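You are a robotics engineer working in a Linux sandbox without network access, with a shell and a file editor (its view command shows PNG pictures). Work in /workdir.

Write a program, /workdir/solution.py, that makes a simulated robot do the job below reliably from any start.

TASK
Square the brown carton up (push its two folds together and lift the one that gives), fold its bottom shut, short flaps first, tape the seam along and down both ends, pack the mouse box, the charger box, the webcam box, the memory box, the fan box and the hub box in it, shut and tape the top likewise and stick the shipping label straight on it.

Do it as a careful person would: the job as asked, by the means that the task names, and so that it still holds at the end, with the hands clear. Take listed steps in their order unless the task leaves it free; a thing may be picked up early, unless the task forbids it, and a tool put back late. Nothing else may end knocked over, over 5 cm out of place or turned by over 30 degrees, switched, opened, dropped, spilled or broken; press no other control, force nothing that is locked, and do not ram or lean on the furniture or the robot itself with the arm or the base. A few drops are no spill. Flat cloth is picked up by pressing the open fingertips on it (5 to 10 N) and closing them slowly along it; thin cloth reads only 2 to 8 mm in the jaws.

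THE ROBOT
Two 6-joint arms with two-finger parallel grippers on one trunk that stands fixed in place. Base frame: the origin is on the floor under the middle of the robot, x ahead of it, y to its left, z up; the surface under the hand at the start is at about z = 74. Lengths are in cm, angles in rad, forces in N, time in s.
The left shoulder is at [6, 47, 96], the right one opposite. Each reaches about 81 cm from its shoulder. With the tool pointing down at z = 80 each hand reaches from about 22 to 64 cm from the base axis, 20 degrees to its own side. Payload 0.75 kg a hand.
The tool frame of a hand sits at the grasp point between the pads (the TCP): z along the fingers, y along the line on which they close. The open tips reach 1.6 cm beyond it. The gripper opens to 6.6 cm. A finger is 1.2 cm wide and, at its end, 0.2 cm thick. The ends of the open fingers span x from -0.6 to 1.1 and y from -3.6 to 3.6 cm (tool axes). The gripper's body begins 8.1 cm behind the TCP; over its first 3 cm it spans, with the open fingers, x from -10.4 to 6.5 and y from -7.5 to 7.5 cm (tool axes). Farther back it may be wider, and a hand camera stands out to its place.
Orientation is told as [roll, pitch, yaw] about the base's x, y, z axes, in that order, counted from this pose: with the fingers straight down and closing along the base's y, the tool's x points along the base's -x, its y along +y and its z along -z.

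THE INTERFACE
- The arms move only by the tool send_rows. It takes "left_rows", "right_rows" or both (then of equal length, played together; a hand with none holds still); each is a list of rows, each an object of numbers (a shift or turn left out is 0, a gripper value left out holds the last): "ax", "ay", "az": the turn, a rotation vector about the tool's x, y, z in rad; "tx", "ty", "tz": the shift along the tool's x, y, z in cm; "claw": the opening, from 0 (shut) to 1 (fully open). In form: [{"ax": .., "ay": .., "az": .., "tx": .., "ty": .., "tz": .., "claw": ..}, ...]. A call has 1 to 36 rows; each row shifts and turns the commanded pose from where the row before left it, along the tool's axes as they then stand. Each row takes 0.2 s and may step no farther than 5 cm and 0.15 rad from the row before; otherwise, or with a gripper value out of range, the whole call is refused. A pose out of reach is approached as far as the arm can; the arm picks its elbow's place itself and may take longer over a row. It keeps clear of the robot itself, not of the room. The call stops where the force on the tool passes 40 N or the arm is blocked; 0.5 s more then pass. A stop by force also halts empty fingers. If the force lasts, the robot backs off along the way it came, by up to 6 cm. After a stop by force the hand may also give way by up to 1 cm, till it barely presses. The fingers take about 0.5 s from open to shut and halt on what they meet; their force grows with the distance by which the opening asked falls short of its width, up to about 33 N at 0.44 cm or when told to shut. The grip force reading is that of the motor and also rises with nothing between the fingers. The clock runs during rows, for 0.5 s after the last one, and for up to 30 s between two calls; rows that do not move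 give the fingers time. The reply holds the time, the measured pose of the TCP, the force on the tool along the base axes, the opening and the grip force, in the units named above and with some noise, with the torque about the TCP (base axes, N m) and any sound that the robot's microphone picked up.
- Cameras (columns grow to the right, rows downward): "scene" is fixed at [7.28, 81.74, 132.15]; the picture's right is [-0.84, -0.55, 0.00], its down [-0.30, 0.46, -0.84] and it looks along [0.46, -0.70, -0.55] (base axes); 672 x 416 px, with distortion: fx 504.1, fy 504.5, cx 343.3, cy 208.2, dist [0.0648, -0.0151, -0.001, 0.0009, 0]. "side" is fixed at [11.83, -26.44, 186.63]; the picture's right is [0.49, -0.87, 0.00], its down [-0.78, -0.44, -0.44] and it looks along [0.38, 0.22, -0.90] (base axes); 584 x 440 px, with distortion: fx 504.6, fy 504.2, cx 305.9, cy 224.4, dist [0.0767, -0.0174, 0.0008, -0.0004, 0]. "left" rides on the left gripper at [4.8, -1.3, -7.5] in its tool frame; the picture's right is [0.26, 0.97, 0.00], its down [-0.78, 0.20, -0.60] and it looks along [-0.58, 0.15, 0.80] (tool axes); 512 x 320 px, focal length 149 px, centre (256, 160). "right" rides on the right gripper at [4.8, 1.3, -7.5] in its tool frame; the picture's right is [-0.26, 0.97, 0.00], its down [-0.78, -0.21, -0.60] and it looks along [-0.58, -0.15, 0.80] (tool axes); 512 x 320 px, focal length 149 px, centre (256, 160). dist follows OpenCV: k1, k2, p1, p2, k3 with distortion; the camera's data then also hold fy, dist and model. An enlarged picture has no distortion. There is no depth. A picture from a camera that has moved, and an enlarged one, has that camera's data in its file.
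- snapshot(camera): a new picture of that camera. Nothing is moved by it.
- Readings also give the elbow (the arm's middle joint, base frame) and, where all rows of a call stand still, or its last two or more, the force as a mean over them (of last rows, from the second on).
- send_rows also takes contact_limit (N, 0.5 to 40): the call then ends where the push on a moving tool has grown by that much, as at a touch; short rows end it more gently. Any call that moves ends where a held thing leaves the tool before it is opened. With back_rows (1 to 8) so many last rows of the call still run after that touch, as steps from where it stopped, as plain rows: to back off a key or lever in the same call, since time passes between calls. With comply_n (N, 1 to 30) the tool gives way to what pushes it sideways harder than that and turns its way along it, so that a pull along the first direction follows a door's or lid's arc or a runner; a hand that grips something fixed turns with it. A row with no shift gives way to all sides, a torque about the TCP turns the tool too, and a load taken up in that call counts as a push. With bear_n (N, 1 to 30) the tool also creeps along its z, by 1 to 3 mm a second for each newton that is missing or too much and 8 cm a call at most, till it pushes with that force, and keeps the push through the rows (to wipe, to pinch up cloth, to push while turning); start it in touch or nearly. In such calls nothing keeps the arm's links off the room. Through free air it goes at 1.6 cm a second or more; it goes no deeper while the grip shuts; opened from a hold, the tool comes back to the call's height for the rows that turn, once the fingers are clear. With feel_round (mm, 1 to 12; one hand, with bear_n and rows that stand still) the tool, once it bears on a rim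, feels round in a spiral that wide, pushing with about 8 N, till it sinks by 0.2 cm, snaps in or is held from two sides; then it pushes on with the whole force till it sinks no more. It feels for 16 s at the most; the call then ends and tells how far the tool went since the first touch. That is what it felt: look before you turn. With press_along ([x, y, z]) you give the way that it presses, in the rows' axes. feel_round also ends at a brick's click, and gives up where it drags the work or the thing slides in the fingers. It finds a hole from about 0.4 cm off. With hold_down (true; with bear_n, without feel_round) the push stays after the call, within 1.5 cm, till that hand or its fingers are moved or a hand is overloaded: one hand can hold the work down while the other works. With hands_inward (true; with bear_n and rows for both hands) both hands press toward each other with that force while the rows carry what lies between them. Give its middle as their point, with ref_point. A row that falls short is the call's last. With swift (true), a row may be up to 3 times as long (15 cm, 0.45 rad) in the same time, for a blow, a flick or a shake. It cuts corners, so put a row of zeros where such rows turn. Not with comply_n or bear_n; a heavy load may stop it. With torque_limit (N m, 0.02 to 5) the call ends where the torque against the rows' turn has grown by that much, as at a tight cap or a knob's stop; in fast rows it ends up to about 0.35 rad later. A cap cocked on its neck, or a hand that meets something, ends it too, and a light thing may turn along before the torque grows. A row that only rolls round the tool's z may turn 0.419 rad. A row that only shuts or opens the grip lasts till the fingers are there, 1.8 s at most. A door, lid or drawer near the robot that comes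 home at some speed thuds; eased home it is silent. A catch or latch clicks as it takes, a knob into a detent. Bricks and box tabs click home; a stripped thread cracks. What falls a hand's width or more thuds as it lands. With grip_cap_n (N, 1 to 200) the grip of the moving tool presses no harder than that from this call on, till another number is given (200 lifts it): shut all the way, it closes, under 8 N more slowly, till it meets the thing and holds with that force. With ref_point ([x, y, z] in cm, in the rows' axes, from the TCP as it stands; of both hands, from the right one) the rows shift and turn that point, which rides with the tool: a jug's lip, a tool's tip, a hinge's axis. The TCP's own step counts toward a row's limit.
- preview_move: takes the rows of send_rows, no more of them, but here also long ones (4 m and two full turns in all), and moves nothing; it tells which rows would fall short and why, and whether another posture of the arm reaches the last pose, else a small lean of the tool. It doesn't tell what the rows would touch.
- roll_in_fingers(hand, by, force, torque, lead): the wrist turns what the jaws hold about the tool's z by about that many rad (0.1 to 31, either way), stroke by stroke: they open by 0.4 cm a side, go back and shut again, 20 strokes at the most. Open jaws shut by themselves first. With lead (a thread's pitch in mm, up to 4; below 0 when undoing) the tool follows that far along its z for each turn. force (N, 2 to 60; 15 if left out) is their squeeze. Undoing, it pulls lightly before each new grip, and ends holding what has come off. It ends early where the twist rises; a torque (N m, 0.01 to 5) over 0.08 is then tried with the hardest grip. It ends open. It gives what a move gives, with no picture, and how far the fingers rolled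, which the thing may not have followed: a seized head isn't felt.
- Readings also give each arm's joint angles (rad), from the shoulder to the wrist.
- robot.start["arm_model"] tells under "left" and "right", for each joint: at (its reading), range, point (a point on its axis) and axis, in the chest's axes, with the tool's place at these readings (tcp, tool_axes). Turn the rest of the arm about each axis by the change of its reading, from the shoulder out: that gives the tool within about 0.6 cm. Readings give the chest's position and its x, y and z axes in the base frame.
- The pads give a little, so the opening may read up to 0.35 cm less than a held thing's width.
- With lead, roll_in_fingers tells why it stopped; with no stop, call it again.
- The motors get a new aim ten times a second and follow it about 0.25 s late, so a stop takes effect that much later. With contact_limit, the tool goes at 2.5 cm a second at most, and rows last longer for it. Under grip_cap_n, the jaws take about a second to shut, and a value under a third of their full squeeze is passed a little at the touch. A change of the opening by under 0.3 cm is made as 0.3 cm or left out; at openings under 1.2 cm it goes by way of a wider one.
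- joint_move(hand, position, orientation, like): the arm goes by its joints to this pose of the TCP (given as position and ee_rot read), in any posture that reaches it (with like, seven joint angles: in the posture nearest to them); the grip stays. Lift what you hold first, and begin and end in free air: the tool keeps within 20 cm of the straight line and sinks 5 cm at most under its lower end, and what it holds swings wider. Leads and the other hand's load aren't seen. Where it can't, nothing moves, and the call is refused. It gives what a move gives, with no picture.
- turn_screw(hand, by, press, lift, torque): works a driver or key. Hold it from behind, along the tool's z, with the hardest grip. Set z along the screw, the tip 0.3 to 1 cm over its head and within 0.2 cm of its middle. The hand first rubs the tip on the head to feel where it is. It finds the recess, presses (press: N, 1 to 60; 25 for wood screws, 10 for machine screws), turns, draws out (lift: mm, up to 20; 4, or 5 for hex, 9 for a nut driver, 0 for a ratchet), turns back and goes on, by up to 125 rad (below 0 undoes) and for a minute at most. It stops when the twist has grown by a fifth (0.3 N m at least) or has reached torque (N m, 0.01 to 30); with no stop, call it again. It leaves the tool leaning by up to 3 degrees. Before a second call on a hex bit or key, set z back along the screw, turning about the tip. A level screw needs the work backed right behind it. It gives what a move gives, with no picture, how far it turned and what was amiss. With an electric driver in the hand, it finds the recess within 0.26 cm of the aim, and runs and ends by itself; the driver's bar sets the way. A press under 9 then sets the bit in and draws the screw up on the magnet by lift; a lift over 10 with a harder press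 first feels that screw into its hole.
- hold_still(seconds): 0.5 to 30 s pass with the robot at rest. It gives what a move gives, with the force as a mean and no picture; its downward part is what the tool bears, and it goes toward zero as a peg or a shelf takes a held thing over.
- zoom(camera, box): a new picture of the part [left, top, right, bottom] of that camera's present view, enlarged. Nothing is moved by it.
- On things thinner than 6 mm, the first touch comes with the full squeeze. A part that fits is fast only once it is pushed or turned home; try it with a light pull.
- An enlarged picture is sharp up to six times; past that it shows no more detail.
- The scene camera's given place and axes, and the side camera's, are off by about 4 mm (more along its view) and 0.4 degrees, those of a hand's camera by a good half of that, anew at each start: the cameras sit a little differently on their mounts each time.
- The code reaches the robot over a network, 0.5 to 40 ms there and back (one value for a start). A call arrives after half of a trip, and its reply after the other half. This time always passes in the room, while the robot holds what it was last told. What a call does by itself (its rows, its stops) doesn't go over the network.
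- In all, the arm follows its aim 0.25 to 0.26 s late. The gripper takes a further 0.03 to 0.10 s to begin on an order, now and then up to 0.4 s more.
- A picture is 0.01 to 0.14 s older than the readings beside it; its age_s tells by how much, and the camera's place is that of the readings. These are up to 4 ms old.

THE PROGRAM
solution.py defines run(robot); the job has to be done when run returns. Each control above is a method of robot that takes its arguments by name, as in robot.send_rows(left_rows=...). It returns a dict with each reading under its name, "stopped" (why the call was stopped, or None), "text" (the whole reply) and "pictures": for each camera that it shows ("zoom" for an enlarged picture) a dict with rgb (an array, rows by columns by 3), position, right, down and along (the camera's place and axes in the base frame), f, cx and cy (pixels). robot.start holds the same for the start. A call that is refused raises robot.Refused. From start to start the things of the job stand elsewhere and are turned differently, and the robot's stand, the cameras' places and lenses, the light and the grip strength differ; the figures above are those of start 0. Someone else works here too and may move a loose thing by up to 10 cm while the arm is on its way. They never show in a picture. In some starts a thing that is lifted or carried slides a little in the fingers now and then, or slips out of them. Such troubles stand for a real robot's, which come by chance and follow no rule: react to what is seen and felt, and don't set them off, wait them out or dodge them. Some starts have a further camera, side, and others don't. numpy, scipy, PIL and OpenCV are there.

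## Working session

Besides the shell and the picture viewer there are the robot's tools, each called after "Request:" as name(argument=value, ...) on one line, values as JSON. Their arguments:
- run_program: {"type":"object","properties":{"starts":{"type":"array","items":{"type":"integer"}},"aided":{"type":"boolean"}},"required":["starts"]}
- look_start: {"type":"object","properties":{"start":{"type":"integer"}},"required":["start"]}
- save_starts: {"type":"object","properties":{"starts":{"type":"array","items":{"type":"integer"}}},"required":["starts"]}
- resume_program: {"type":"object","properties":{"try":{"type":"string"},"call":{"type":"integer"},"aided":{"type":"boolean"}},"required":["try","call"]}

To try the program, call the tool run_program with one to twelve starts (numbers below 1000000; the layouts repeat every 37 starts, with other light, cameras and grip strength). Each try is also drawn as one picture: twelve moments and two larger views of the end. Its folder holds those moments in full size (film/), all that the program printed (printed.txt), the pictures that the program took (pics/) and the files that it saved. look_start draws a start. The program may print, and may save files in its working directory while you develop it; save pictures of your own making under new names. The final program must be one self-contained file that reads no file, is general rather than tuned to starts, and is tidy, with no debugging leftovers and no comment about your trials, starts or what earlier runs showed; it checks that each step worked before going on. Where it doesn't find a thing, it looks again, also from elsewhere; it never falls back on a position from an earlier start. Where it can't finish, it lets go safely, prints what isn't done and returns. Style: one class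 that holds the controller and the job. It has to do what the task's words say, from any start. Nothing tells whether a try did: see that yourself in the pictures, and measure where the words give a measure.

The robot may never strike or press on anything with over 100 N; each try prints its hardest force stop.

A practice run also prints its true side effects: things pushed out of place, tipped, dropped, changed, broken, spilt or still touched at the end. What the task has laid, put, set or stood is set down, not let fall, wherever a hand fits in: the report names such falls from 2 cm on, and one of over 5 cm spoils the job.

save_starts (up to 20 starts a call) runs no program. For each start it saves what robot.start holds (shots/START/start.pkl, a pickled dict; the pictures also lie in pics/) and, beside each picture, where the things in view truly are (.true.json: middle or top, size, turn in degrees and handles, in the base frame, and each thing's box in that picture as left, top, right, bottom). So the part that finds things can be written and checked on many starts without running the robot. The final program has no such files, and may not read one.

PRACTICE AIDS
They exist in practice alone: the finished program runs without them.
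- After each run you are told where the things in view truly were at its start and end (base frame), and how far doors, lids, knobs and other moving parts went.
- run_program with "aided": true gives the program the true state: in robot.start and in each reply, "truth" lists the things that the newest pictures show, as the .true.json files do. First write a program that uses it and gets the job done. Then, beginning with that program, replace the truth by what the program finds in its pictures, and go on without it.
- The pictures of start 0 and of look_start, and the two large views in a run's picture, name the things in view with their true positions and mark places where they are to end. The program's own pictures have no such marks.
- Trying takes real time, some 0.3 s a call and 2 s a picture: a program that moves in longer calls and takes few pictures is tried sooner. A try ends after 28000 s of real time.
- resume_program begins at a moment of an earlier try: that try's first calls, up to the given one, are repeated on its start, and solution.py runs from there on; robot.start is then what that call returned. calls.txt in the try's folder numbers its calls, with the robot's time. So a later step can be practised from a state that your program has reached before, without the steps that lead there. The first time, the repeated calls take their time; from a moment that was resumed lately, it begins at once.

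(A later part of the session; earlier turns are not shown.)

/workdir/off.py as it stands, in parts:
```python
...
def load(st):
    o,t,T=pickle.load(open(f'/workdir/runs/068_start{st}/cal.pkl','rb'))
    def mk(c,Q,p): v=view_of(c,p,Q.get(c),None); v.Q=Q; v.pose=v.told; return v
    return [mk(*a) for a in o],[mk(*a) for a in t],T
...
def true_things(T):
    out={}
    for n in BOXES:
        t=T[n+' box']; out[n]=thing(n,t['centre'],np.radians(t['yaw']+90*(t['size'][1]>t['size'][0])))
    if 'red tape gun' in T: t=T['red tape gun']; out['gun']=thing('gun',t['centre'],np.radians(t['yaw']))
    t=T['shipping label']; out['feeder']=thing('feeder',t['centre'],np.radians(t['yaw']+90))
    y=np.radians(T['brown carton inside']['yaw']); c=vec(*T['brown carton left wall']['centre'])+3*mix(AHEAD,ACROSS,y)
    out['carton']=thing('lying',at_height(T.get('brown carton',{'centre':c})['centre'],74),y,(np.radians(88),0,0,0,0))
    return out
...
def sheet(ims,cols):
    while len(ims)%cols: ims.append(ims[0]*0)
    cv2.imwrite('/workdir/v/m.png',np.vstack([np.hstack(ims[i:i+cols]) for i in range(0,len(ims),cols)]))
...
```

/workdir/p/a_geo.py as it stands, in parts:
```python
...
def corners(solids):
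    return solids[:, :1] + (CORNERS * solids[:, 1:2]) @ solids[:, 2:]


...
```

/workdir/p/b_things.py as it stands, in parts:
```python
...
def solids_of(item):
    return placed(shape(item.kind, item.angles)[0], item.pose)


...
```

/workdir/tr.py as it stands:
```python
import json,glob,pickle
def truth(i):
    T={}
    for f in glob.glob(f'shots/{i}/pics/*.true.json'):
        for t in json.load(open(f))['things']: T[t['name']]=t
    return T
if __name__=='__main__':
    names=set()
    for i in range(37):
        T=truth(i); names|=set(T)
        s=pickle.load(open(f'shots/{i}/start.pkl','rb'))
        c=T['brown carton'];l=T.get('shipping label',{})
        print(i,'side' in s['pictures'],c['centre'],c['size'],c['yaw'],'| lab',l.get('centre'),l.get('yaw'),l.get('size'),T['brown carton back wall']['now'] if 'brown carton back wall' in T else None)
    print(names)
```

```bash
cd /workdir; ls runs | tail -30; ls runs/065* runs/067*
```

```text
050_start4
051_start4
052_start4
053_start4
054_start4
055_start4
056_start4
057_start4
058_start4
059_start4
060_start4
061_start4
062_start4
063_start4
064_start4
065_start4
066_start4
067_start4
068_start0
068_start1
068_start15
068_start19
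068_start2
068_start23
068_start29
068_start3
068_start33
068_start36
068_start4
068_start7
runs/065_start4:
0.png
a.png
b.png
c.png
calls.txt
d.png
e.png
f.png
film
film.png
g.png
g2.png
h.png
h2.png
j.png
k.png
l.png
l4.png
lab.png
lab2.png
log.txt
pics
printed.txt
solution.py

runs/067_start4:
ac.png
as.png
bc.png
bs.png
calls.txt
cc.png
cs.png
dc.png
ds.png
ec.png
es.png
fc.png
film
film.png
fs.png
log.txt
pics
printed.txt
solution.py
```

```bash
cd /workdir && for r in 012 013 014 016 017 028; do echo "== $r"; sed -n 2,60p runs/${r}_start4/solution.py; done
```

```text
== 012
from dev import *
def run(robot):
    d=Dev(robot); d.load('a'); c,u,v=d.c,d.u,d.v
    def hand(sg,uu,z,tilt):
        zz=-UP*np.cos(tilt)+sg*u*np.sin(tilt); return c+u*uu+UP*z-zz*1.6, toolx(zz,-sg*u)
    def ph(n):
        d.zoom('scene',c+u*27+UP*2,5,n+'r')
        r=robot.zoom(camera='right',box=[170,80,350,190]); d.n+=1; cv2.imwrite(n+'c.png',r['pictures']['zoom']['rgb'][...,::-1]); d.snap('scene')
    d.move({L:hand(1,-12.0,.2,.35),Rt:hand(-1,28.0,.1,.55)}); d.brief()
    d.move({Rt:hand(-1,25,.1,.55),L:hand(1,-11.,.1,.35)},speed=4); d.brief()
    for i,z in enumerate((.3,.6,.9,1.2,1.5,1.8,2.2,2.8,3.5)):
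        d.move({Rt:hand(-1,25-z*.15,z,.55)},speed=2); d.brief(z); log([(t['centre'],t['now']) for t in d.r['truth'] if t['name'].endswith('back wall')])
        if i in(1,3,5): ph(f'a{i}')
    d.save('b')
== 013
from dev import *
def run(robot):
    d=Dev(robot); d.load('b'); c,u,v=d.c,d.u,d.v
    def hand(sg,uu,z,tilt):
        zz=-UP*np.cos(tilt)+sg*u*np.sin(tilt); return c+u*uu+UP*z-zz*1.6, toolx(zz,-sg*u)
    for i,uu in enumerate((24,23.5,23,22.5,22,21.5,21)):
        d.move({Rt:hand(-1,uu,3.5+i*.2,.55)},speed=2); d.brief(uu)
    d.zoom('scene',c+u*5+UP*6,20,'a0')
    d.save('c')
== 014
from dev import *
def run(robot):
    d=Dev(robot); d.load('c'); c,u,v=d.c,d.u,d.v
    def hand(sg,uu,z,tilt):
        zz=-UP*np.cos(tilt)+sg*u*np.sin(tilt); return c+u*uu+UP*z-zz*1.6, toolx(zz,-sg*u)
    def arc(a,r=15,push=0): a=np.radians(a); return hand(-1,10.3-push+r*np.cos(a),.3+r*np.sin(a),.55+a*.35)
    for a,r,p in ((25,15,2),(35,14.5,1),(45,14,.5),(55,14,0)):
        d.move({Rt:arc(a,r,p),L:hand(1,-11,1.,max(.35,np.radians(a-30)))},speed=4); d.brief(a)
    d.move({Rt:arc(30,14)},speed=4); d.brief('rel')
    for a in (60,70,80,90):
        d.move({Rt:arc(a,14),L:hand(1,-10.5,2.,np.radians(a-38))},speed=6); d.brief(a)
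    d.zoom('scene',c+u*5+UP*6,22,'a0')
    d.move({Rt:arc(45,14)},speed=6); d.brief('rel')
    d.zoom('scene',c+u*5+UP*6,22,'a1')
    d.r=robot.hold_still(seconds=5); d.n+=1; d.brief()
    d.save('d')
== 016
from dev import *
def run(robot):
    d=Dev(robot); d.load('d')
    c=V(45.2,.6,74); a=np.radians(-96); u=V(np.cos(a),np.sin(a),0); v=np.cross(UP,u)
    def hand(sg,uu,z,tilt):
        zz=-UP*np.cos(tilt)+sg*u*np.sin(tilt); return c+u*uu+UP*z-zz*1.6, toolx(zz,-sg*u)
    def arc(a,r=15,push=0): a=np.radians(a); return hand(-1,11.-push+r*np.cos(a),.3+r*np.sin(a),min(1.1,.55+a*.35))
    t=np.radians(50); zz=np.sin(t)*(v*.97+u*.24)-UP*np.cos(t); R=toolx(zz,-UP); tip=c-u*2-v*12-zz*1.6
    p,R1=d.aim(L); d.move({L:(p+UP*16-u*4,R1)}); d.jmove({L:(tip-v*4-u*9+UP*19,R)}); d.move({L:[(tip-v*3+UP*6,R),(tip+UP*2,R)]},claw={L:0},fix=.3); d.brief()
    d.move({L:(tip+UP*0,R)},speed=4); d.brief()
    d.move({Rt:arc(20,14)},speed=5); d.brief('rel')
    d.zoom('scene',c+u*5+UP*6,22,'a0')
    for top in (90,110,125):
        d.move({Rt:[arc(a,13) for a in np.arange(30,top+1,5)]},speed=8); d.brief(top)
        d.zoom('scene',c+u*5+UP*6,22,f'a{top}')
        d.move({Rt:[arc(a,13) for a in np.arange(top,29,-5)]},speed=4); d.brief('rel')
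        d.r=robot.hold_still(seconds=3); d.n+=1; d.brief()
    d.save('e')
== 017
from dev import *
def run(robot):
    d=Dev(robot); d.load('e')
    c=V(45.2,.6,74); a=np.radians(-96); u=V(np.cos(a),np.sin(a),0); v=np.cross(UP,u)
    def hand(sg,uu,z,tilt):
        zz=-UP*np.cos(tilt)+sg*u*np.sin(tilt); return c+u*uu+UP*z-zz*1.6, toolx(zz,-sg*u)
    def arc(a,r=15,push=0): a=np.radians(a); return hand(-1,11.-push+r*np.cos(a),.3+r*np.sin(a),min(1.1,.55+a*.35))
    def wait(t): d.r=robot.hold_still(seconds=t); d.n+=1; d.brief('wait')
    for top,t in ((125,1),(125,10),(125,30),(90,30),(140,1)):
        d.move({Rt:[arc(a,13) for a in np.arange(40,top+1,5)]},speed=8); wait(t)
        d.move({Rt:[arc(a,13) for a in np.arange(top,39,-5)]},speed=8); d.brief('rel')
    wait(30)
    d.save('f')
== 028
from dev import *
def run(robot):
    d=Dev(robot); d.load('f')
    for h in H: d.bias[h]*=0
    yaw=np.radians(-95); u=V(np.cos(yaw),np.sin(yaw),0); v=np.cross(UP,u); c=V(45.3,.9,82.1)+.55*u
    def pic(tag): d.zoom('scene',d.c,19,tag); d.brief(tag)
    def hold(c,u,roll,back=0):
        v=np.cross(UP,u); A=ex(u*roll); b=.5
        z=v*np.cos(b)-u*np.sin(b); R=tool(z,UP*S)
        return c+A@(8*UP-11.8*v-back*z+.5*u),A@R
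    S=-1
    p,R=d.aim(L); d.c=c
    d.move({L:[(p+2*UP,R),(p+2*UP-6*v,R)],Rt:[(d.aim(Rt)[0]+4*u,d.aim(Rt)[1])]*2})
    d.move({h:(d.aim(h)[0]+16*UP,d.aim(h)[1]) for h in H}); d.brief('up')
    d.move({L:(c-34*u-15*v+12*UP,d.aim(L)[1])})
    d.jmove({Rt:hold(c+12*UP,u,0,6)},claw={Rt:.7}); log(d.qd[Rt])
    d.move({Rt:hold(c,u,0,6)}); d.move({Rt:hold(c,u,0)},8,fix=.2); pic('a')
    d.grip({Rt:0},5); pic('b')
    yaw2=np.radians(-105); u2=V(np.cos(yaw2),np.sin(yaw2),0); c2=V(41,-12,87.2)
    d.move({Rt:hold(c+5*UP,u,0)},8); pic('c')
    d.move({Rt:[hold(c+10*UP,u,-.5),hold(c2+4*UP,u2,-np.pi/2)]},10); d.c=c2+3*UP; pic('d')
    d.move({Rt:hold(c2,u2,-np.pi/2)},4); pic('e'); d.c2=c2; d.u=u2; d.save('s0')
    d.grip({Rt:.7},4)
    d.move({Rt:hold(c2,u2,-np.pi/2,8)},6); pic('f');  d.save('s1'); log([(t['name'][13:],t.get('centre'),t.get('pivot')) for t in d.r['truth'] if 'carton' in t['name']])
```

```bash
cd /workdir && for r in 042 055 056 059 061 064 065 066 067; do echo "== $r"; sed -n 2,60p runs/${r}_start4/solution.py; done
```

```text
== 042
from job import *
def run(robot):
    d=Job(robot); d.load('t1'); d.calib(4); d.mid=0; VERB.append(1); d.way={h:np.zeros(6) for h in H}; d.load_n={h:0 for h in H}
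    d.jmove({L:d.pinch(L,8)},claw={L:.7})
    d.grip({Rt:.7}); d.move({Rt:d.pinch(Rt,9)}); d.resync(Rt)
    d.move({L:d.pinch(L)},fix=.2); d.grip({L:0},5)
    d.fold_short(Rt); d.save('t2')
    d.jmove({Rt:(V(35,-30,110),d.aim(Rt)[1])})
    W=[d.pinch(L,0,1.5)]
    for f in (.33,.66,1): d.frame(39+f*.5,-2.6-f,-95+95*f); W.append(d.pinch(L,0,1.5))
    d.move({L:W+[d.pinch(L)]},8); d.grip({L:.7}); d.move({L:d.pinch(L,10)}); d.pic('a')
    if not DRY:
        T=d.truth; c=(V(*T['brown carton']['centre'])+V(*T['brown carton back wall']['centre']))/2; d.frame(c[0],c[1],T['brown carton']['yaw'])
    d.jmove({h:d.long(h,0,out=4,up=8) for h in H},claw={L:0}); log(d.qd)
    d.move({h:d.long(h,0,out=1.5) for h in H},fix=.2); d.pic('l0')
    d.move({h:[d.long(h,a) for a in (0,15,30)] for h in H},6); d.pic('l1')
    d.move({h:[d.long(h,a,r) for a,r in ((50,6),(70,5.5),(90,4.5))] for h in H},6); d.brief('l2')
    d.move({L:d.long(L,90,4.5,on=5,up=-1)},6); d.brief('l3')
    d.move({Rt:[d.long(Rt,90,4.5,up=3),d.long(Rt,90,4.5,up=8,out=12)]}); d.pic('l4'); d.save('t3')
    d.take_gun(V(42.6,-42.5,76.9),-3); d.gun_state('g0'); log(d.qd)
    d.move({Rt:[d.gun_pose(V(54,-24,88),gunR(-d.u,.17)),d.roll(16,-4,10)]},12,fix=.2); log(d.qd); d.gun_state('g1'); d.save('t4')
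    if DRY: d.move({Rt:[d.roll(12,-5,10),d.roll(12,2,10),d.roll(-12,2,55),d.roll(-12,-14,55)]})
== 055
from job import *
def run(robot):
    d=Job(robot); d.load('t2'); d.calib(4)
    d.jmove({Rt:(V(35,-30,110),d.aim(Rt)[1])})
    W=[d.pinch(L,0,1.5)]
    for f in (.33,.66,1): d.frame(39-f,-2.6-3.4*f,-95+95*f); W.append(d.pinch(L,0,1.5))
    d.move({L:W+[d.pinch(L)]},8); d.grip({L:.7}); d.move({L:d.pinch(L,10)}); d.locate()
    d.close_long(); d.save('t3')
    d.take_gun(V(42.6,-42.5,76.9),-3); d.locate(92.45); log('ff',d.r['right_finger_force'])
    d.move({Rt:[d.gun_pose(V(50,-24,92),gunR(-d.u,.17)),d.roll(13.8,3,10)]},10); d.regauge(); d.move({Rt:d.roll(13.8,3,10)},fix=.2); d.gun_state('0',r=9); d.save('t4')
    d.move({Rt:d.roll(13.3,-5,10)},6)
    d.move({Rt:d.roll(7.8,-5,-3)},2); d.gun_state('a',r=9)
    d.move({Rt:d.roll(7.8,-.3,-3)},2); d.gun_state('b',r=9)
    d.move({Rt:[d.roll(12.5,-.3,8),d.roll(12.5,2.2,10),d.roll(8.5,2.2,10)]},4)
    d.move({Rt:d.roll(8.5,-.7,10)},2.5); d.gun_state('c',r=9)
    d.move({Rt:d.roll(12.5,-.7,10)},2.5); d.gun_state('d',r=9)
    d.move({Rt:[d.roll(12.5,2.2,10),d.roll(8.5,2.2,10)]},4)
    d.move({Rt:[d.roll(8.5,-.7,10),d.roll(5,-.7,10)]},2.5); d.gun_state('e',r=9)
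    d.move({L:[d.post(L,d.P(-2,-1.3,1.5)),d.post(L,d.P(-2,5.5,1.5)),d.post(L,d.P(-2,5.5,-2))]},7)
    d.move({Rt:d.roll(-10.5,-.7,10)},4); d.save('t5')
    d.move({Rt:[d.roll(-11,.5,10),d.roll(-12.5,1,10),d.roll(-14,1,15)]},2.5); d.move({Rt:[d.roll(-14,0,35),d.roll(-13.5,-.7,70)]},8)
    d.move({Rt:d.roll(-9,0,70)},2.5); d.gun_state('f',r=9)
    d.move({Rt:d.roll(-9,3,70)},2.5); d.gun_state('g',r=9)
    d.move({Rt:d.roll(-9,-1,70)},2.5); d.gun_state('h',r=9); d.save('t6')
    d.move({Rt:d.roll(-14,-1,70)},2.5); d.regauge(); d.move({Rt:d.roll(-16,-4.5,40)},5)
    d.move({Rt:d.roll(-17,9,20)},6); log([l for l in d.r['text'].split('\n') if 'heard' in l]); d.gun_state('j',r=12)
    d.move({L:d.post(L,d.P(-2,16,8))})
    d.move({Rt:d.gun_pose(V(40,-30,98),gunR(-d.u,.17))},12); d.put_gun(); d.pic('k',r=16); d.pic('l','scene',16); d.save('u0')
== 056
from job import *
def run(robot):
    d=Job(robot); d.load('t5'); d.calib(4); d.skew=.06
    d.move({Rt:[d.roll(-11,.5,10),d.roll(-12.5,1,10),d.roll(-14,1,15)]},2.5); d.move({Rt:[d.roll(-14,0,35),d.roll(-13,-.7,68)]},8)
    d.move({Rt:d.roll(-9.3,0,68)},2.5); d.gun_state('f',r=9)
    d.move({Rt:d.roll(-9.3,2.5,68)},2.5); d.gun_state('g',r=9)
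    d.move({Rt:d.roll(-9.3,-1.5,68)},2.5); d.gun_state('h',r=9); d.save('t6')
    d.move({Rt:d.roll(-14,-3,55)},2.5); d.regauge(); d.move({Rt:d.roll(-16,-4.5,35)},5)
    d.move({Rt:d.roll(-17,9,20)},6); log([l for l in d.r['text'].split('\n') if 'heard' in l]); d.gun_state('j',r=12)
    d.move({L:d.post(L,d.P(-2,16,8))})
    d.move({Rt:d.gun_pose(V(40,-30,98),gunR(-d.u,.17))},12); d.regauge(); d.put_gun(); d.pic('k',r=16); d.pic('l','scene',16); d.save('u0')
== 059
from job import *
def run(robot):
    d=Job(robot); d.load('u0'); d.calib(4); d.frame(38.1,-6.4,-1)
    d.turn_over(37,-1); d.zoom('side',d.c,20); log(d.truth.get('brown carton inside')); d.save('u1')
    d.open_long(); d.save('u2'); log(d.r['truth'] if not DRY else 0)
== 061
from job import *
def run(robot):
    d=Job(robot); d.load('u0'); d.calib(4); d.frame(38.1,-6.4,-1)
    d.move({L:(V(36,25,105),d.aim(L)[1])})
    d.shift('mouse',36,52); d.shift('memory',46,50); d.shift('webcam',52,40)
    d.move({L:(V(40,25,105),d.aim(L)[1])})
    d.turn_over(36,4); d.locate(83.9); d.frame(*d.c[:2],np.degrees(np.arctan(d.u[1]/d.u[0])))
    d.open_long(); d.move({Rt:(V(35,-25,105),d.aim(Rt)[1])}); d.save('u2')
    d.pack('mouse',4.4,3.3,0); d.pack('webcam',5,-3.2,0); d.pack('charger',-4.7,-3.2,0); d.pack('hub',-5,3.3,0); d.pack('memory',-4.7,-3.2,3.4); d.pic('a'); d.save('u3')
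    d.top_short(113); d.top_long(); d.save('u4')
== 064
from job import *
def run(robot):
    d=Job(robot); d.load('u2_061'); d.calib(4); d.relocate()
    d.open_long(150); d.move({Rt:(V(35,-25,105),d.aim(Rt)[1])}); d.relocate()
    d.lay('hub',(4.4,3.3,0),d.v,(d.u,25),-2.2,.8)
    d.lay('memory',(-4.4,-1.5,0),d.v,(-d.u,25),0,.7)
    d.lay('webcam',(0,3.1,0),-d.u,(d.v,18),1.8,2.4,-1.2)
    d.lay('mouse',(0,-3.15,-.3),d.v,None,0,1.6,1.5)
    d.lay('charger',(0,-2.5,3.5),d.v,None,0,1.2); d.pic('a'); d.save('u3')
    d.top_short(149,75); d.move({Rt:(V(35,-30,105),d.aim(Rt)[1])}); d.save('u3b')
    d.shove(38,-6); d.relocate(); d.save('u3c')
    d.top_long(); d.save('u4')
== 065
from job import *
def run(robot):
    d=Job(robot); d.load('u3c'); d.calib(4); d.relocate()
    d.shut_top(); d.save('u4'); d.tape(84.55); d.save('u7')
    d.zoom('side',V(64,-56,81),9,'lab'); d.zoom('scene',V(64,-56,80),9,'lab2'); log(d.truth.get('shipping label'))
== 066
from job import *
def run(robot):
    d=Job(robot); d.load('u7'); d.calib(4)
    d.move({L:(d.aim(L)[0]+V(0,5,10),d.aim(L)[1])}); d.jmove({L:V(.3,-.4,1.95,0,1.6,0)})
    d.zoom('side',V(74,-8,82),9,'pl')
    c=V(64.2,-56.7,81.5); f=Rz(np.radians(-7))@V(1,0,0); n=np.cross(UP,f)
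    def pose(tip,f,t,psi=-.5,sg=-1): z=f*np.cos(t)-UP*np.sin(t); R=toolx(z,sg*np.cross(UP,f))@Ry(psi*sg); return tip-1.6*R[:,2],R
    def pic(tag): d.zoom('scene',d.at(Rt)[0]+4*f,9,tag+'c'); d.zoom('side',d.at(Rt)[0]+4*f,9,tag+'s'); d.brief(tag); log('   ',d.r['right_width'],d.truth.get('shipping label'))
    tip=c-f*4.3; t=.6
    d.jmove({Rt:pose(tip-4*f+10*UP,f,t)},claw={Rt:.45}); d.move({Rt:pose(tip-3*f,f,t)},fix=.2); d.move({Rt:pose(tip,f,t)},5,fix=.15); pic('a'); d.save('l0')
    d.grip({Rt:0},6); pic('b')
    d.move({Rt:pose(tip+3*UP+f*.7,f,t)},3); pic('c')
    d.move({Rt:pose(tip+7*UP+f*2.5,f,t)},3); pic('d')
    d.move({Rt:pose(tip+13*UP+f*4,f,t)},3); pic('e'); d.save('l1')
    d.frame(36.6,-5,-2,84.55); f=d.u
    d.move({Rt:pose(d.P(-4.3,-4.1,13),f,t)},10); pic('f'); d.save('l2')
== 067
from job import *
def run(robot):
    d=Job(robot); d.load('l2'); d.calib(4); f=d.u
    def pose(tip,f,t,psi=-.5,sg=-1): z=f*np.cos(t)-UP*np.sin(t); R=toolx(z,sg*np.cross(UP,f))@Ry(psi*sg); return tip-1.6*R[:,2],R
    d.jmove({L:lookpose(L,d.P(6,17,9),d.P(0,-4,2))},claw={L:1})
    def pic(tag): hzoom(d,L,d.P(0,-4,2),7,tag+'c'); d.zoom('side',d.P(0,-4),9,tag+'s'); d.brief(tag); log('   ',d.r['right_width'],d.truth.get('shipping label'))
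    def arc(a,r=9.8): a=np.radians(a); return pose(d.P(5.7-r*np.cos(a),-4.05,r*np.sin(a)),f,.6)
    d.move({Rt:(arc(47)[0]+2*UP,arc(47)[1])},fix=.15); pic('a')
    d.move({Rt:[arc(47),arc(35)]},3); pic('b')
    d.move({Rt:[arc(20),arc(8)]},3); pic('c'); d.save('l3')
    d.grip({Rt:.2},5); pic('d')
    d.move({Rt:(arc(8)[0]-3*f+.3*UP,arc(8)[1])},3); pic('e'); d.move({Rt:(arc(8)[0]-5*f+8*UP,arc(8)[1])},6); pic('f'); d.save('l4')
```

```bash
cd /workdir && grep -l "save('t1')" runs/*/solution.py; for r in $(grep -l "save('t1')" runs/*/solution.py | tail -1); do sed -n 2,40p $r; cat $(dirname $r)/log.txt | cut -c1-220; done; echo; cat runs/042_start4/log.txt | cut -c1-200 | head -40; cat dry.py; python3 -c "
from tr import truth
import json
T=truth('4')
for n,t in T.items(): print(n,{k:v for k,v in t.items() if k not in('name','box')})"
```

```text
runs/035_start4/solution.py
runs/036_start4/solution.py
runs/038_start4/solution.py
runs/039_start4/solution.py
runs/040_start4/solution.py
from job import *
def run(robot):
    d=Job(robot); d.load('t0'); d.calib(4); d.frame(38.95,-2.6,-95,91.8); d.mid=0
    d.hi={h:PLAY.copy() for h in H}; d.lo={h:-PLAY for h in H}; d.resync(L); VERB.append(1)
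    d.fold_short(L); d.save('t1')
    d.jmove({L:d.pinch(L,8)},claw={L:.7})
    d.grip({Rt:.7}); d.move({Rt:d.pinch(Rt,9)}); d.resync(Rt)
    d.move({L:d.pinch(L)},fix=.2); d.grip({L:0},5)
    d.fold_short(Rt); d.save('t2')
    d.grip({L:.7}); d.move({L:d.pinch(L,10)})
    d.jmove({L:d.long(L,0,out=2.5,up=4),Rt:d.long(Rt,0,out=2.5,up=4)},claw={L:0}); log(d.qd)
    d.move({h:d.long(h,0,out=1.5) for h in H},fix=.2); d.pic('l0')
    d.move({h:[d.long(h,a) for a in (0,15,30)] for h in H},6); d.pic('l1')
    d.move({h:[d.long(h,a,r) for a,r in ((50,6),(70,5.5),(90,4.5))] for h in H},6); d.pic('l2')
    d.move({L:d.long(L,90,4.5,on=5,up=-.3)},6); d.pic('l3')
    d.move({Rt:d.long(Rt,90,4.5,up=10)}); d.pic('l4'); d.pic('l5','scene'); d.save('t3')
resync None 2, -1.4, 8.5]
right_torque: [-0.09, 0.05, 0.06]
right_width: 0.23
right_finger_force: 33.0
right_joint angles: [0.646, 0.489, 0.0, 1.253, 0.44, 1.059, 2.121]
right_elbow: [21.4, -35.39, 119.71]
chest position: [-0.01, 0.02, 96.0]
chest axes: [[1.0, 0.0, 0.0001], [0.0, 1.0, 0.0], [-0.0001, 0.0, 1.0]] [ 0.65  0.49 -2.21 -0.31  0.98  0.4 ]
fix left [-0.11 -1.04 -0.23  0.   -0.53  0.03] [-0.22 -0.8  -0.6  -0.1  -0.73 -0.1 ] [ 0.12 -0.14  0.39  0.1   0.25  0.13]
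fix left [ 0.01 -1.04 -0.23  0.12  0.16  0.03] [-0.21 -1.74 -0.81  0.01 -0.58 -0.1 ] [ 0.12 -0.14  0.39  0.1   0.25  0.13]
fix left [ 0.12 -0.75  0.06  0.   -0.3   0.03] [-0.1  -2.42 -0.76  0.01 -0.58 -0.1 ] [ 0.12 -0.14  0.39  0.1  -0.02  0.13]
fix left [ 0.01  0.05  0.17 -0.17  0.16  0.03] [-0.1  -2.37 -0.6   0.01 -0.44 -0.1 ] [ 0.13 -0.14  0.39  0.1  -0.02  0.13]
25 n 144 l e[ 0.6  0.8 -0.1] F[-7 10  0] | r e[-0.3 -0.  -0.1] F[-1 -1  7] [30.6, -5.2, 87.2] -95.0 90 kbf=-1 kw=79 fbf=0 lbf=15 lw=101 rbf=0 rw=101
inleft n 147 l e[-0.2 -0.3  0.5] F[ 4 -6  0] | r e[-0.2 -0.1 -0.1] F[ 0 -1  7] [30.7, -1.2, 87.1] -95.0 90 kbf=-1 ktf=1 kw=94 lbf=144 ltf=1 lw=86 rbf=0
outleft n 149 l e[-0.   0.  -0.3] F[-1  0 -4] | r e[-0.2 -0.1 -0.1] F[ 0 -2  7] [30.6, -1.6, 87.1] -95.0 90 kbf=-1 kw=92 fbf=0 lbf=95 lw=88 rbf=0 rw=88
SAVED t1 call 149
resync None e: [-1.6, -1.6, -2.5]
right_torque: [-0.02, 0.07, 0.04]
right_width: 4.62
right_finger_force: 0.0
right_joint angles: [0.572, 0.346, 0.0, 1.239, 0.412, 1.234, 2.142]
right_elbow: [19.31, -38.49, 122.17]
chest position: [0.0, 0.02, 96.0]
chest axes: [[1.0, 0.0, 0.0], [0.0, 1.0, 0.0], [0.0, 0.0, 1.0]] [ 0.27 -0.2  -0.44  0.21  0.07  0.13]
fix left [-0.18 -0.47  0.14 -0.   -0.38 -0.18] [-0.26 -2.37 -0.6   0.01 -0.79 -0.1 ] [ 0.13 -0.56  0.39  0.1  -0.02  0.13]
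fix left [ 0.05 -0.47 -0.09 -0.23  0.25  0.22] [-0.22 -2.79 -0.6  -0.11 -0.56  0.1 ] [ 0.13 -0.56  0.31 -0.1  -0.02  0.13]
fix right [-0.08 -1.05 -0.23  0.42 -0.56 -0.59] [-0.12 -0.8  -0.6  -0.1  -0.75 -0.11] [ 0.05 -0.15  0.39  0.1   0.25 -0.1 ]
fix right [-0.08 -1.05  0.17  0.13  0.02 -0.19] [-0.19 -1.75 -0.45 -0.1  -0.74 -0.27] [ 0.05 -0.15  0.39  0.22  0.25 -0.1 ]
fix right [ 0.03 -0.54 -0.    0.02  0.13  0.04] [-0.16 -2.23 -0.45 -0.1  -0.62 -0.24] [ 0.05 -0.15  0.39  0.23  0.25 -0.1 ]
25 n 163 l e[0.3 0.3 0.4] F[ 6  0 -2] | r e[ 0.3 -0.9 -0.4] F[ -5 -10   0] [30.9, -1.0, 87.2] -96.0 90 kbf=-0 kw=92 fbf=0 lbf=84 lw=88 rbf=22 rw=88
inright n 166 l e[-0.4 -0.3  0.5] F[ 1 -5 -4] | r e[-0.   0.4  0.7] F[4 8 2] [30.1, -1.5, 87.3] -96.0 90 kbf=-0 ktf=1 kw=92 lbf=84 rbf=141 rtf=-0 rw=88
outright n 168 l e[-0.2 -0.2  0.5] F[ 3 -4 -1] | r e[-0.2 -0.1 -0.3] F[ 0 -1 -4] [30.3, -1.5, 87.3] -96.0 89 kbf=-0 kw=92 fbf=0 lbf=84 lw=88 rbf=83 rw=88
SAVED t2 call 168
{'left': array([-1.44,  0.23,  1.73,  1.18,  0.91, -1.74]), 'right': array([0.67, 0.56, 0.99, 0.39, 1.1 , 2.18])}
fix right [ 0.26  0.09 -0.09  0.11  0.17 -0.29] [-0.16 -2.15 -0.45 -0.1  -0.47 -0.5 ] [ 0.28 -0.15  0.31  0.33  0.25 -0.1 ]
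l0 n 174 l e[-0.1  0.1  0. ] F[ 1 -1  3] | r e[ 0.1 -0.1  0. ] F[3 1 6] [30.3, -1.3, 87.1] -96.0 90 kbf=2 kw=92 fbf=0 lbf=84 lw=88 rbf=83 rw=88
l1 n 176 l e[-0.9 -0.3  0.3] F[-8  8  4] | r e[ 1.1 -0.8 -0.4] F[15  3  0] [31.5, 0.8, 87.1] -112.0 90 kbf=24 kw=90 fbf=25 lbf=84 lw=90 rbf=84 rw=90
l2 n 178 l e[-0.4 -0.4  1.1] F[ 0 -1  8] | r e[ 0.4 -0.2  0.7] F[ 1 -1  9] [31.4, 0.6, 87.1] -113.0 90 kbf=81 kw=90 fbf=78 lbf=89 lw=90 rbf=89 rw=90
l3 n 180 l e[-0.6 -0.4  0.8] F[-6  7  6] | r e[ 0.3 -0.2  0.2] F[3 0 5] [32.0, 0.4, 87.1] -113.0 90 kbf=87 kw=90 fbf=88 lbf=90 lw=90 rbf=90 rw=90
l4 n 182 l e[-0.4 -0.4  0.8] F[-5  4  7] | r e[-0.2 -0.1 -0.6] F[ 0  0 -4] [32.1, 0.4, 87.1] -113.0 90 kbf=87 kw=91 fbf=87 lbf=90 lw=89 rbf=90 rw=89
l5 n 183 l e[-0.4 -0.4  0.8] F[-5  4  7] | r e[-0.2 -0.1 -0.6] F[ 0  0 -4] [32.1, 0.4, 87.1] -113.0 90 kbf=87 kw=91 fbf=87 lbf=90 lw=89 rbf=90 rw=89
SAVED t3 call 183

resync None [ 0.32  1.35  0.25  0.09 -0.44 -0.04]
25 n 158 l e[ 0.2  0.  -0.2] F[0 1 4] | r e[ 0.3 -0.7 -0.1] F[-5 -9  0] [30.6, -1.6, 87.2] -95.0 90 kbf=0 kw=92 fbf=0 lbf=84 lw=88 rbf=25 rw=88
inright n 161 l e[ 0.1 -0.2 -0.2] F[0 0 3] | r e[-0.   0.2  0.5] F[4 8 0] [30.5, -1.9, 87.1] -95.0 90 kbf=-0 ktf=1 kw=92 lbf=84 rbf=141 rtf=-0 rw=88
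outright n 163 l e[ 0.1 -0.2 -0.2] F[-1  2  4] | r e[ 0.2 -0.2 -0.1] F[ 0  0 -3] [30.5, -1.9, 87.1] -95.0 90 kbf=-0 kw=92 fbf=0 lbf=84 lw=88 rbf=83 rw=88
SAVED t2 call 163
a n 168 l e[-0.1 -0.  -0.2] F[ 0  0 -4] | r e[-0.1 -0.1 -0.1] F[3 2 1] [38.8, -12.0, 87.1] 0.0 90 kbf=-0 kw=92 fbf=0 lbf=84 ltf=1 lw=88 rbf=83
{'left': array([-0.6 , -0.02,  1.92, -1.28,  0.6 ,  1.46]), 'right': array([ 0.47, -0.12,  2.04,  1.14,  0.78, -1.56])}
l0 n 171 l e[-0.  0.  0.] F[0 1 2] | r e[-0.  -0.1  0.1] F[2 0 3] [38.8, -12.0, 87.1] 0.0 90 kbf=-0 kw=92 fbf=0 lbf=84 lw=88 rbf=83 rw=88
l1 n 173 l e[0.7 0.6 0.4] F[-4 12  3] | r e[ 0.6 -0.6  0.3] F[ -4 -12   3] [39.0, -12.0, 87.1] -1.0 90 kbf=24 kw=90 fbf=25 lbf=84 lw=90 rbf=84 rw=90
l2 n 174 l e[0.4 0.  1.1] F[ 1 -1  8] | r e[0.3 0.1 0.9] F[1 0 8] [39.2, -11.9, 87.1] -2.0 90 kbf=79 kw=90 fbf=83 lbf=89 lw=90 rbf=89 rw=90
l3 n 175 l e[0.4 0.1 1.2] F[-3  8  7] | r e[ 0.2 -0.   0.4] F[0 2 5] [39.1, -13.0, 87.1] -2.0 90 kbf=90 kw=90 fbf=90 lbf=90 lw=90 rbf=90 rw=90
l4 n 177 l e[0.4 0.  1.1] F[-2  6  6] | r e[-0.1  0.  -0.1] F[ 5  3 -1] [39.1, -13.1, 87.1] -2.0 90 kbf=90 kw=90 fbf=90 lbf=90 lw=90 rbf=90 rw=90
SAVED t3 call 177
fix right [ 0.1   0.25  0.22  0.51 -0.25 -0.56] [ 0.18 -0.14  0.2 ]
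fix right [-0.3  -0.27 -0.07 -0.69  0.21  0.53] [-0.11  0.28 -0.17]
   gun read [ 14.98 -46.07 -10.82] true [ 14.66 -45.84 -11.24] rot [0. 1. 0.] Tq [ 0.01  0.06 -0.1 ]
g0 n 184 l e[ 0.4 -0.1  1.1] F[-1  4  7] | r e[-0.  -0.1 -0.1] F[ 0 -1 -9] [39.1, -13.3, 87.1] -2.0 90 kbf=90 kw=90 fbf=90 lbf=90 lw=90 rbf=90
{'left': array([-0.87,  0.48,  1.72, -1.95,  0.34,  2.07]), 'right': array([-0.08,  0.79,  0.97,  0.7 ,  2.04,  0.99])}
fix right [-0.02  0.29  0.14 -0.18 -0.13 -0.73] [-0.08 -0.01  0.49]
{'left': array([-0.87,  0.48,  1.72, -1.95,  0.34,  2.07]), 'right': array([0.48, 0.79, 1.  , 1.59, 1.13, 1.18])}
   gun read [16.07  0.07 -3.97] true [16.01  0.4  -4.31] rot [-0.  1. -0.] Tq [0.08 0.22 0.04]
g1 n 187 l e[ 0.3 -0.2  1.1] F[-1  4  6] | r e[0. 0. 0.] F[ 0  0 -3] [39.1, -13.3, 87.1] -2.0 90 kbf=90 kw=90 fbf=90 lbf=90 lw=90 rbf=90
SAVED t4 call 187
"""dry run of solution.py on an ideal robot: python3 dry.py START [state]"""
import sys,os,pickle,runpy,numpy as np
sys.path.insert(0,'/workdir'); os.makedirs('/tmp/dry',exist_ok=True); os.chdir('/tmp/dry')
import dev
from dev import *
from tr import truth
n=sys.argv[1]; dev.DRY.append(1)
class Fake:
    dry=True
    class Refused(Exception): pass
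    def __init__(s):
        s.start=pickle.load(open(f'/workdir/shots/{n}/start.pkl','rb')); os.chdir('/workdir'); s.start['truth']=list(truth(n).values()); os.chdir('/tmp/dry')
    def rep(s):
        r=dict(s.start); d=s.d
        for h in H: r[h+'_joint angles']=np.insert(d.qd[h]*d.k[h].sg,2,0)
        r['pictures']=dict(r['pictures'],zoom=r['pictures']['scene']); return r
    def __getattr__(s,k): return lambda **kw: s.rep()
f=Fake(); init=Dev.__init__; row=Dev.row; stat={h:[] for h in H}
def i2(s,r): f.d=s; init(s,r)
def r2(s,h,q):
    if np.abs(q-s.qd[h]).max()>.45: print('JUMP',s.n,h,q-s.qd[h])
    stat[h].append(q); return row(s,h,q)
Dev.__init__=i2; Dev.row=r2; Dev.save=lambda s,n:None
runpy.run_path('/workdir/solution.py')['run'](f)
for h in H:
    if stat[h]: print(h,'min',np.min(stat[h],0),'max',np.max(stat[h],0))
brown carton {'centre': [44.5, 1.3, 74.2], 'size': [22.0, 10.1, 0.4], 'yaw': -91.0, 'tilt': 0, 'foot_top_z': [74.0, 74.3]}
mouse box {'centre': [33.2, 18.3, 75.9], 'size': [5.6, 9.6, 3.8], 'yaw': -71.0, 'tilt': 0, 'foot_top_z': [74.0, 77.8]}
brown carton inside {'top': [40.0, 1.3, 82.3], 'size': [20.8, 14.8], 'yaw': -91.0}
charger box {'centre': [42.4, 34.0, 75.7], 'size': [4.8, 9.0, 3.4], 'yaw': -69.0, 'tilt': 0, 'foot_top_z': [74.0, 77.4]}
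webcam box {'centre': [63.4, 16.1, 76.3], 'size': [5.0, 7.0, 4.6], 'yaw': -46.0, 'tilt': 0, 'foot_top_z': [74.0, 78.6]}
memory box {'centre': [45.3, 21.3, 75.0], 'size': [4.2, 8.0, 2.0], 'yaw': 156.0, 'tilt': 0, 'foot_top_z': [74.0, 76.0]}
fan box {'centre': [65.4, -11.1, 75.2], 'size': [5.4, 5.6, 2.4], 'yaw': 79.0, 'tilt': 0, 'foot_top_z': [74.0, 76.4]}
hub box {'centre': [55.2, 27.7, 75.2], 'size': [3.6, 7.4, 2.4], 'yaw': -3.0, 'tilt': 0, 'foot_top_z': [74.0, 76.4]}
shipping label {'centre': [64.2, -56.7, 81.5], 'size': [7.6, 11.4, 0.0], 'yaw': -97.0, 'tilt': 0, 'foot_top_z': [81.4, 81.6]}
brown carton back bottom flap {'centre': [35.2, -14.6, 75.1], 'handles': [[31.9, -18.2, 75.1]], 'moves': 'turns', 'axis': [-0.01, -1.0, 0.0], 'pivot': [39.2, -14.7, 75.1], 'now': 0.0, 'shut_open': [90.0, 0.0]}
brown carton back wall {'centre': [44.3, -14.7, 75.1], 'moves': 'turns', 'axis': [-1.0, 0.01, 0.0], 'pivot': [44.2, -25.7, 74.9], 'now': 178.0, 'shut_open': [90.0, 0.0]}
brown carton front bottom flap {'centre': [35.3, 1.4, 74.2], 'handles': [[32.2, 5.0, 74.2]], 'moves': 'turns', 'axis': [0.01, 1.0, 0.0], 'pivot': [39.4, 1.3, 74.2], 'now': 0.0, 'shut_open': [90.0, 0.0]}
brown carton left bottom flap {'centre': [35.8, 4.4, 74.8], 'handles': [[32.5, 1.8, 74.9]], 'moves': 'turns', 'axis': [-0.01, -1.0, 0.03], 'pivot': [39.8, 4.3, 74.8], 'now': 0.0, 'shut_open': [90.0, 0.0]}
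brown carton left wall {'centre': [44.5, 4.3, 74.8], 'moves': 'turns', 'axis': [-1.0, 0.01, 0.0], 'pivot': [44.4, -3.7, 74.9], 'now': 2.0, 'shut_open': [90.0, 0.0]}
brown carton back top flap {'centre': [53.4, -14.8, 75.1], 'handles': [[56.7, -14.9, 75.1]], 'moves': 'turns', 'axis': [0.01, 1.0, 0.0], 'pivot': [49.4, -14.8, 75.1], 'now': 0.0, 'shut_open': [90.0, 0.0]}
brown carton left top flap {'centre': [53.3, 4.2, 74.8], 'handles': [[56.5, 4.2, 74.8]], 'moves': 'turns', 'axis': [0.01, 1.0, -0.03], 'pivot': [49.2, 4.2, 74.8], 'now': 0.0, 'shut_open': [90.0, 0.0]}
```

View /workdir/start0/pics/000_side.png

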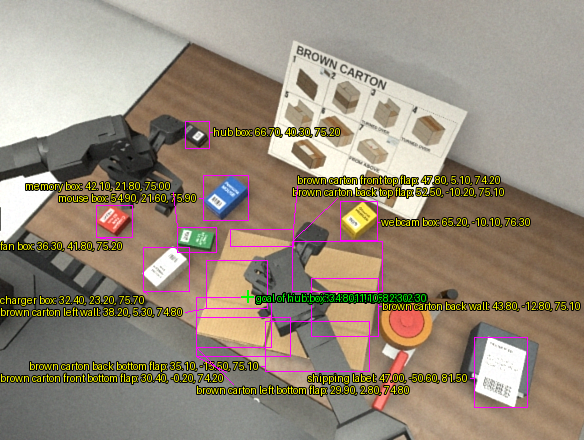

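View /workdir/start0/pics/000_scene.png

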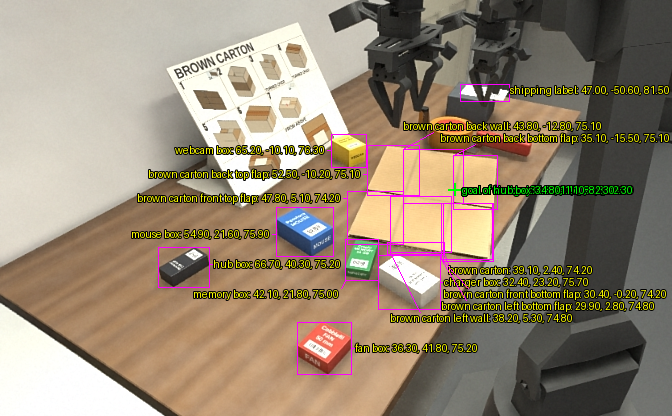

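```bash
cd /workdir && cat > lays.py <<'E'
from off import *
from tr import truth
def layout(i):
    T=truth(str(i))
    for j in (1000,2001,3002,4003,5004,6005,7006,8007,9008,10009,511000,612001,713002,814003,915004,16005,17006,18007,19008,20009):
        if j%37==i: T={**truth(str(j)),**T}
    for f in glob.glob(f'runs/068_start{i}/cal.pkl'): T={**pickle.load(open(f,'rb'))[2],**T}
    miss=[n for n in [b+' box' for b in BOXES]+['red tape gun','shipping label','brown carton inside','brown carton left wall'] if n not in T]
    for b in BOXES: T.setdefault(b+' box',dict(centre=[30,60,75],yaw=0,size=[2,1]))
    T.setdefault('shipping label',dict(centre=[55,-55,81.5],yaw=-90)); T.setdefault('red tape gun',dict(centre=[44,-35,76.9],yaw=0))
    I=true_things(T)
    return I,miss
def top(I,S=3.2,extra=()):
    im=np.full((int(66*S),int(140*S),3),255,'u1'); f=lambda p:np.c_[(70-p[:,1])*S,(82-p[:,0])*S].astype('i4')
    col=dict(hub=(0,0,0),fan=(0,0,255),memory=(0,160,0),webcam=(0,200,230),mouse=(255,0,0),charger=(150,150,150),gun=(0,100,255),feeder=(90,40,90),carton=(90,150,200))
    for x in range(20,81,10): cv2.line(im,*map(tuple,f(np.array([[x,-70],[x,70]])).tolist()),(225,225,225))
    for y in range(-60,61,20): cv2.line(im,*map(tuple,f(np.array([[16,y],[82,y]])).tolist()),(225,225,225) if y else (150,150,150))
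    for n,i in list(I.items())+list(extra):
        for c in corners(solids_of(i)): cv2.polylines(im,[cv2.convexHull(f(c))],True,col.get(n,(255,0,255)),1)
    return im
if __name__=='__main__':
    L={}; ims=[]
    for i in range(37):
        I,m=layout(i); L[i]=I; im=top(I); cv2.putText(im,str(i),(3,16),0,.6,(0,0,0),2); ims.append(im)
        if m: print(i,m)
    pickle.dump(L,open('st/layouts.pkl','wb')); sheet(ims,4)
E
python3 lays.py
```

```text
5 ['red tape gun']
6 ['red tape gun']
8 ['red tape gun']
9 ['red tape gun']
10 ['red tape gun']
12 ['red tape gun']
13 ['red tape gun']
14 ['red tape gun']
16 ['red tape gun']
17 ['red tape gun']
18 ['red tape gun']
20 ['red tape gun']
21 ['red tape gun']
22 ['red tape gun']
24 ['red tape gun']
25 ['red tape gun']
26 ['red tape gun']
27 ['red tape gun']
28 ['red tape gun']
30 ['red tape gun']
31 ['red tape gun']
32 ['red tape gun']
35 ['red tape gun']
```

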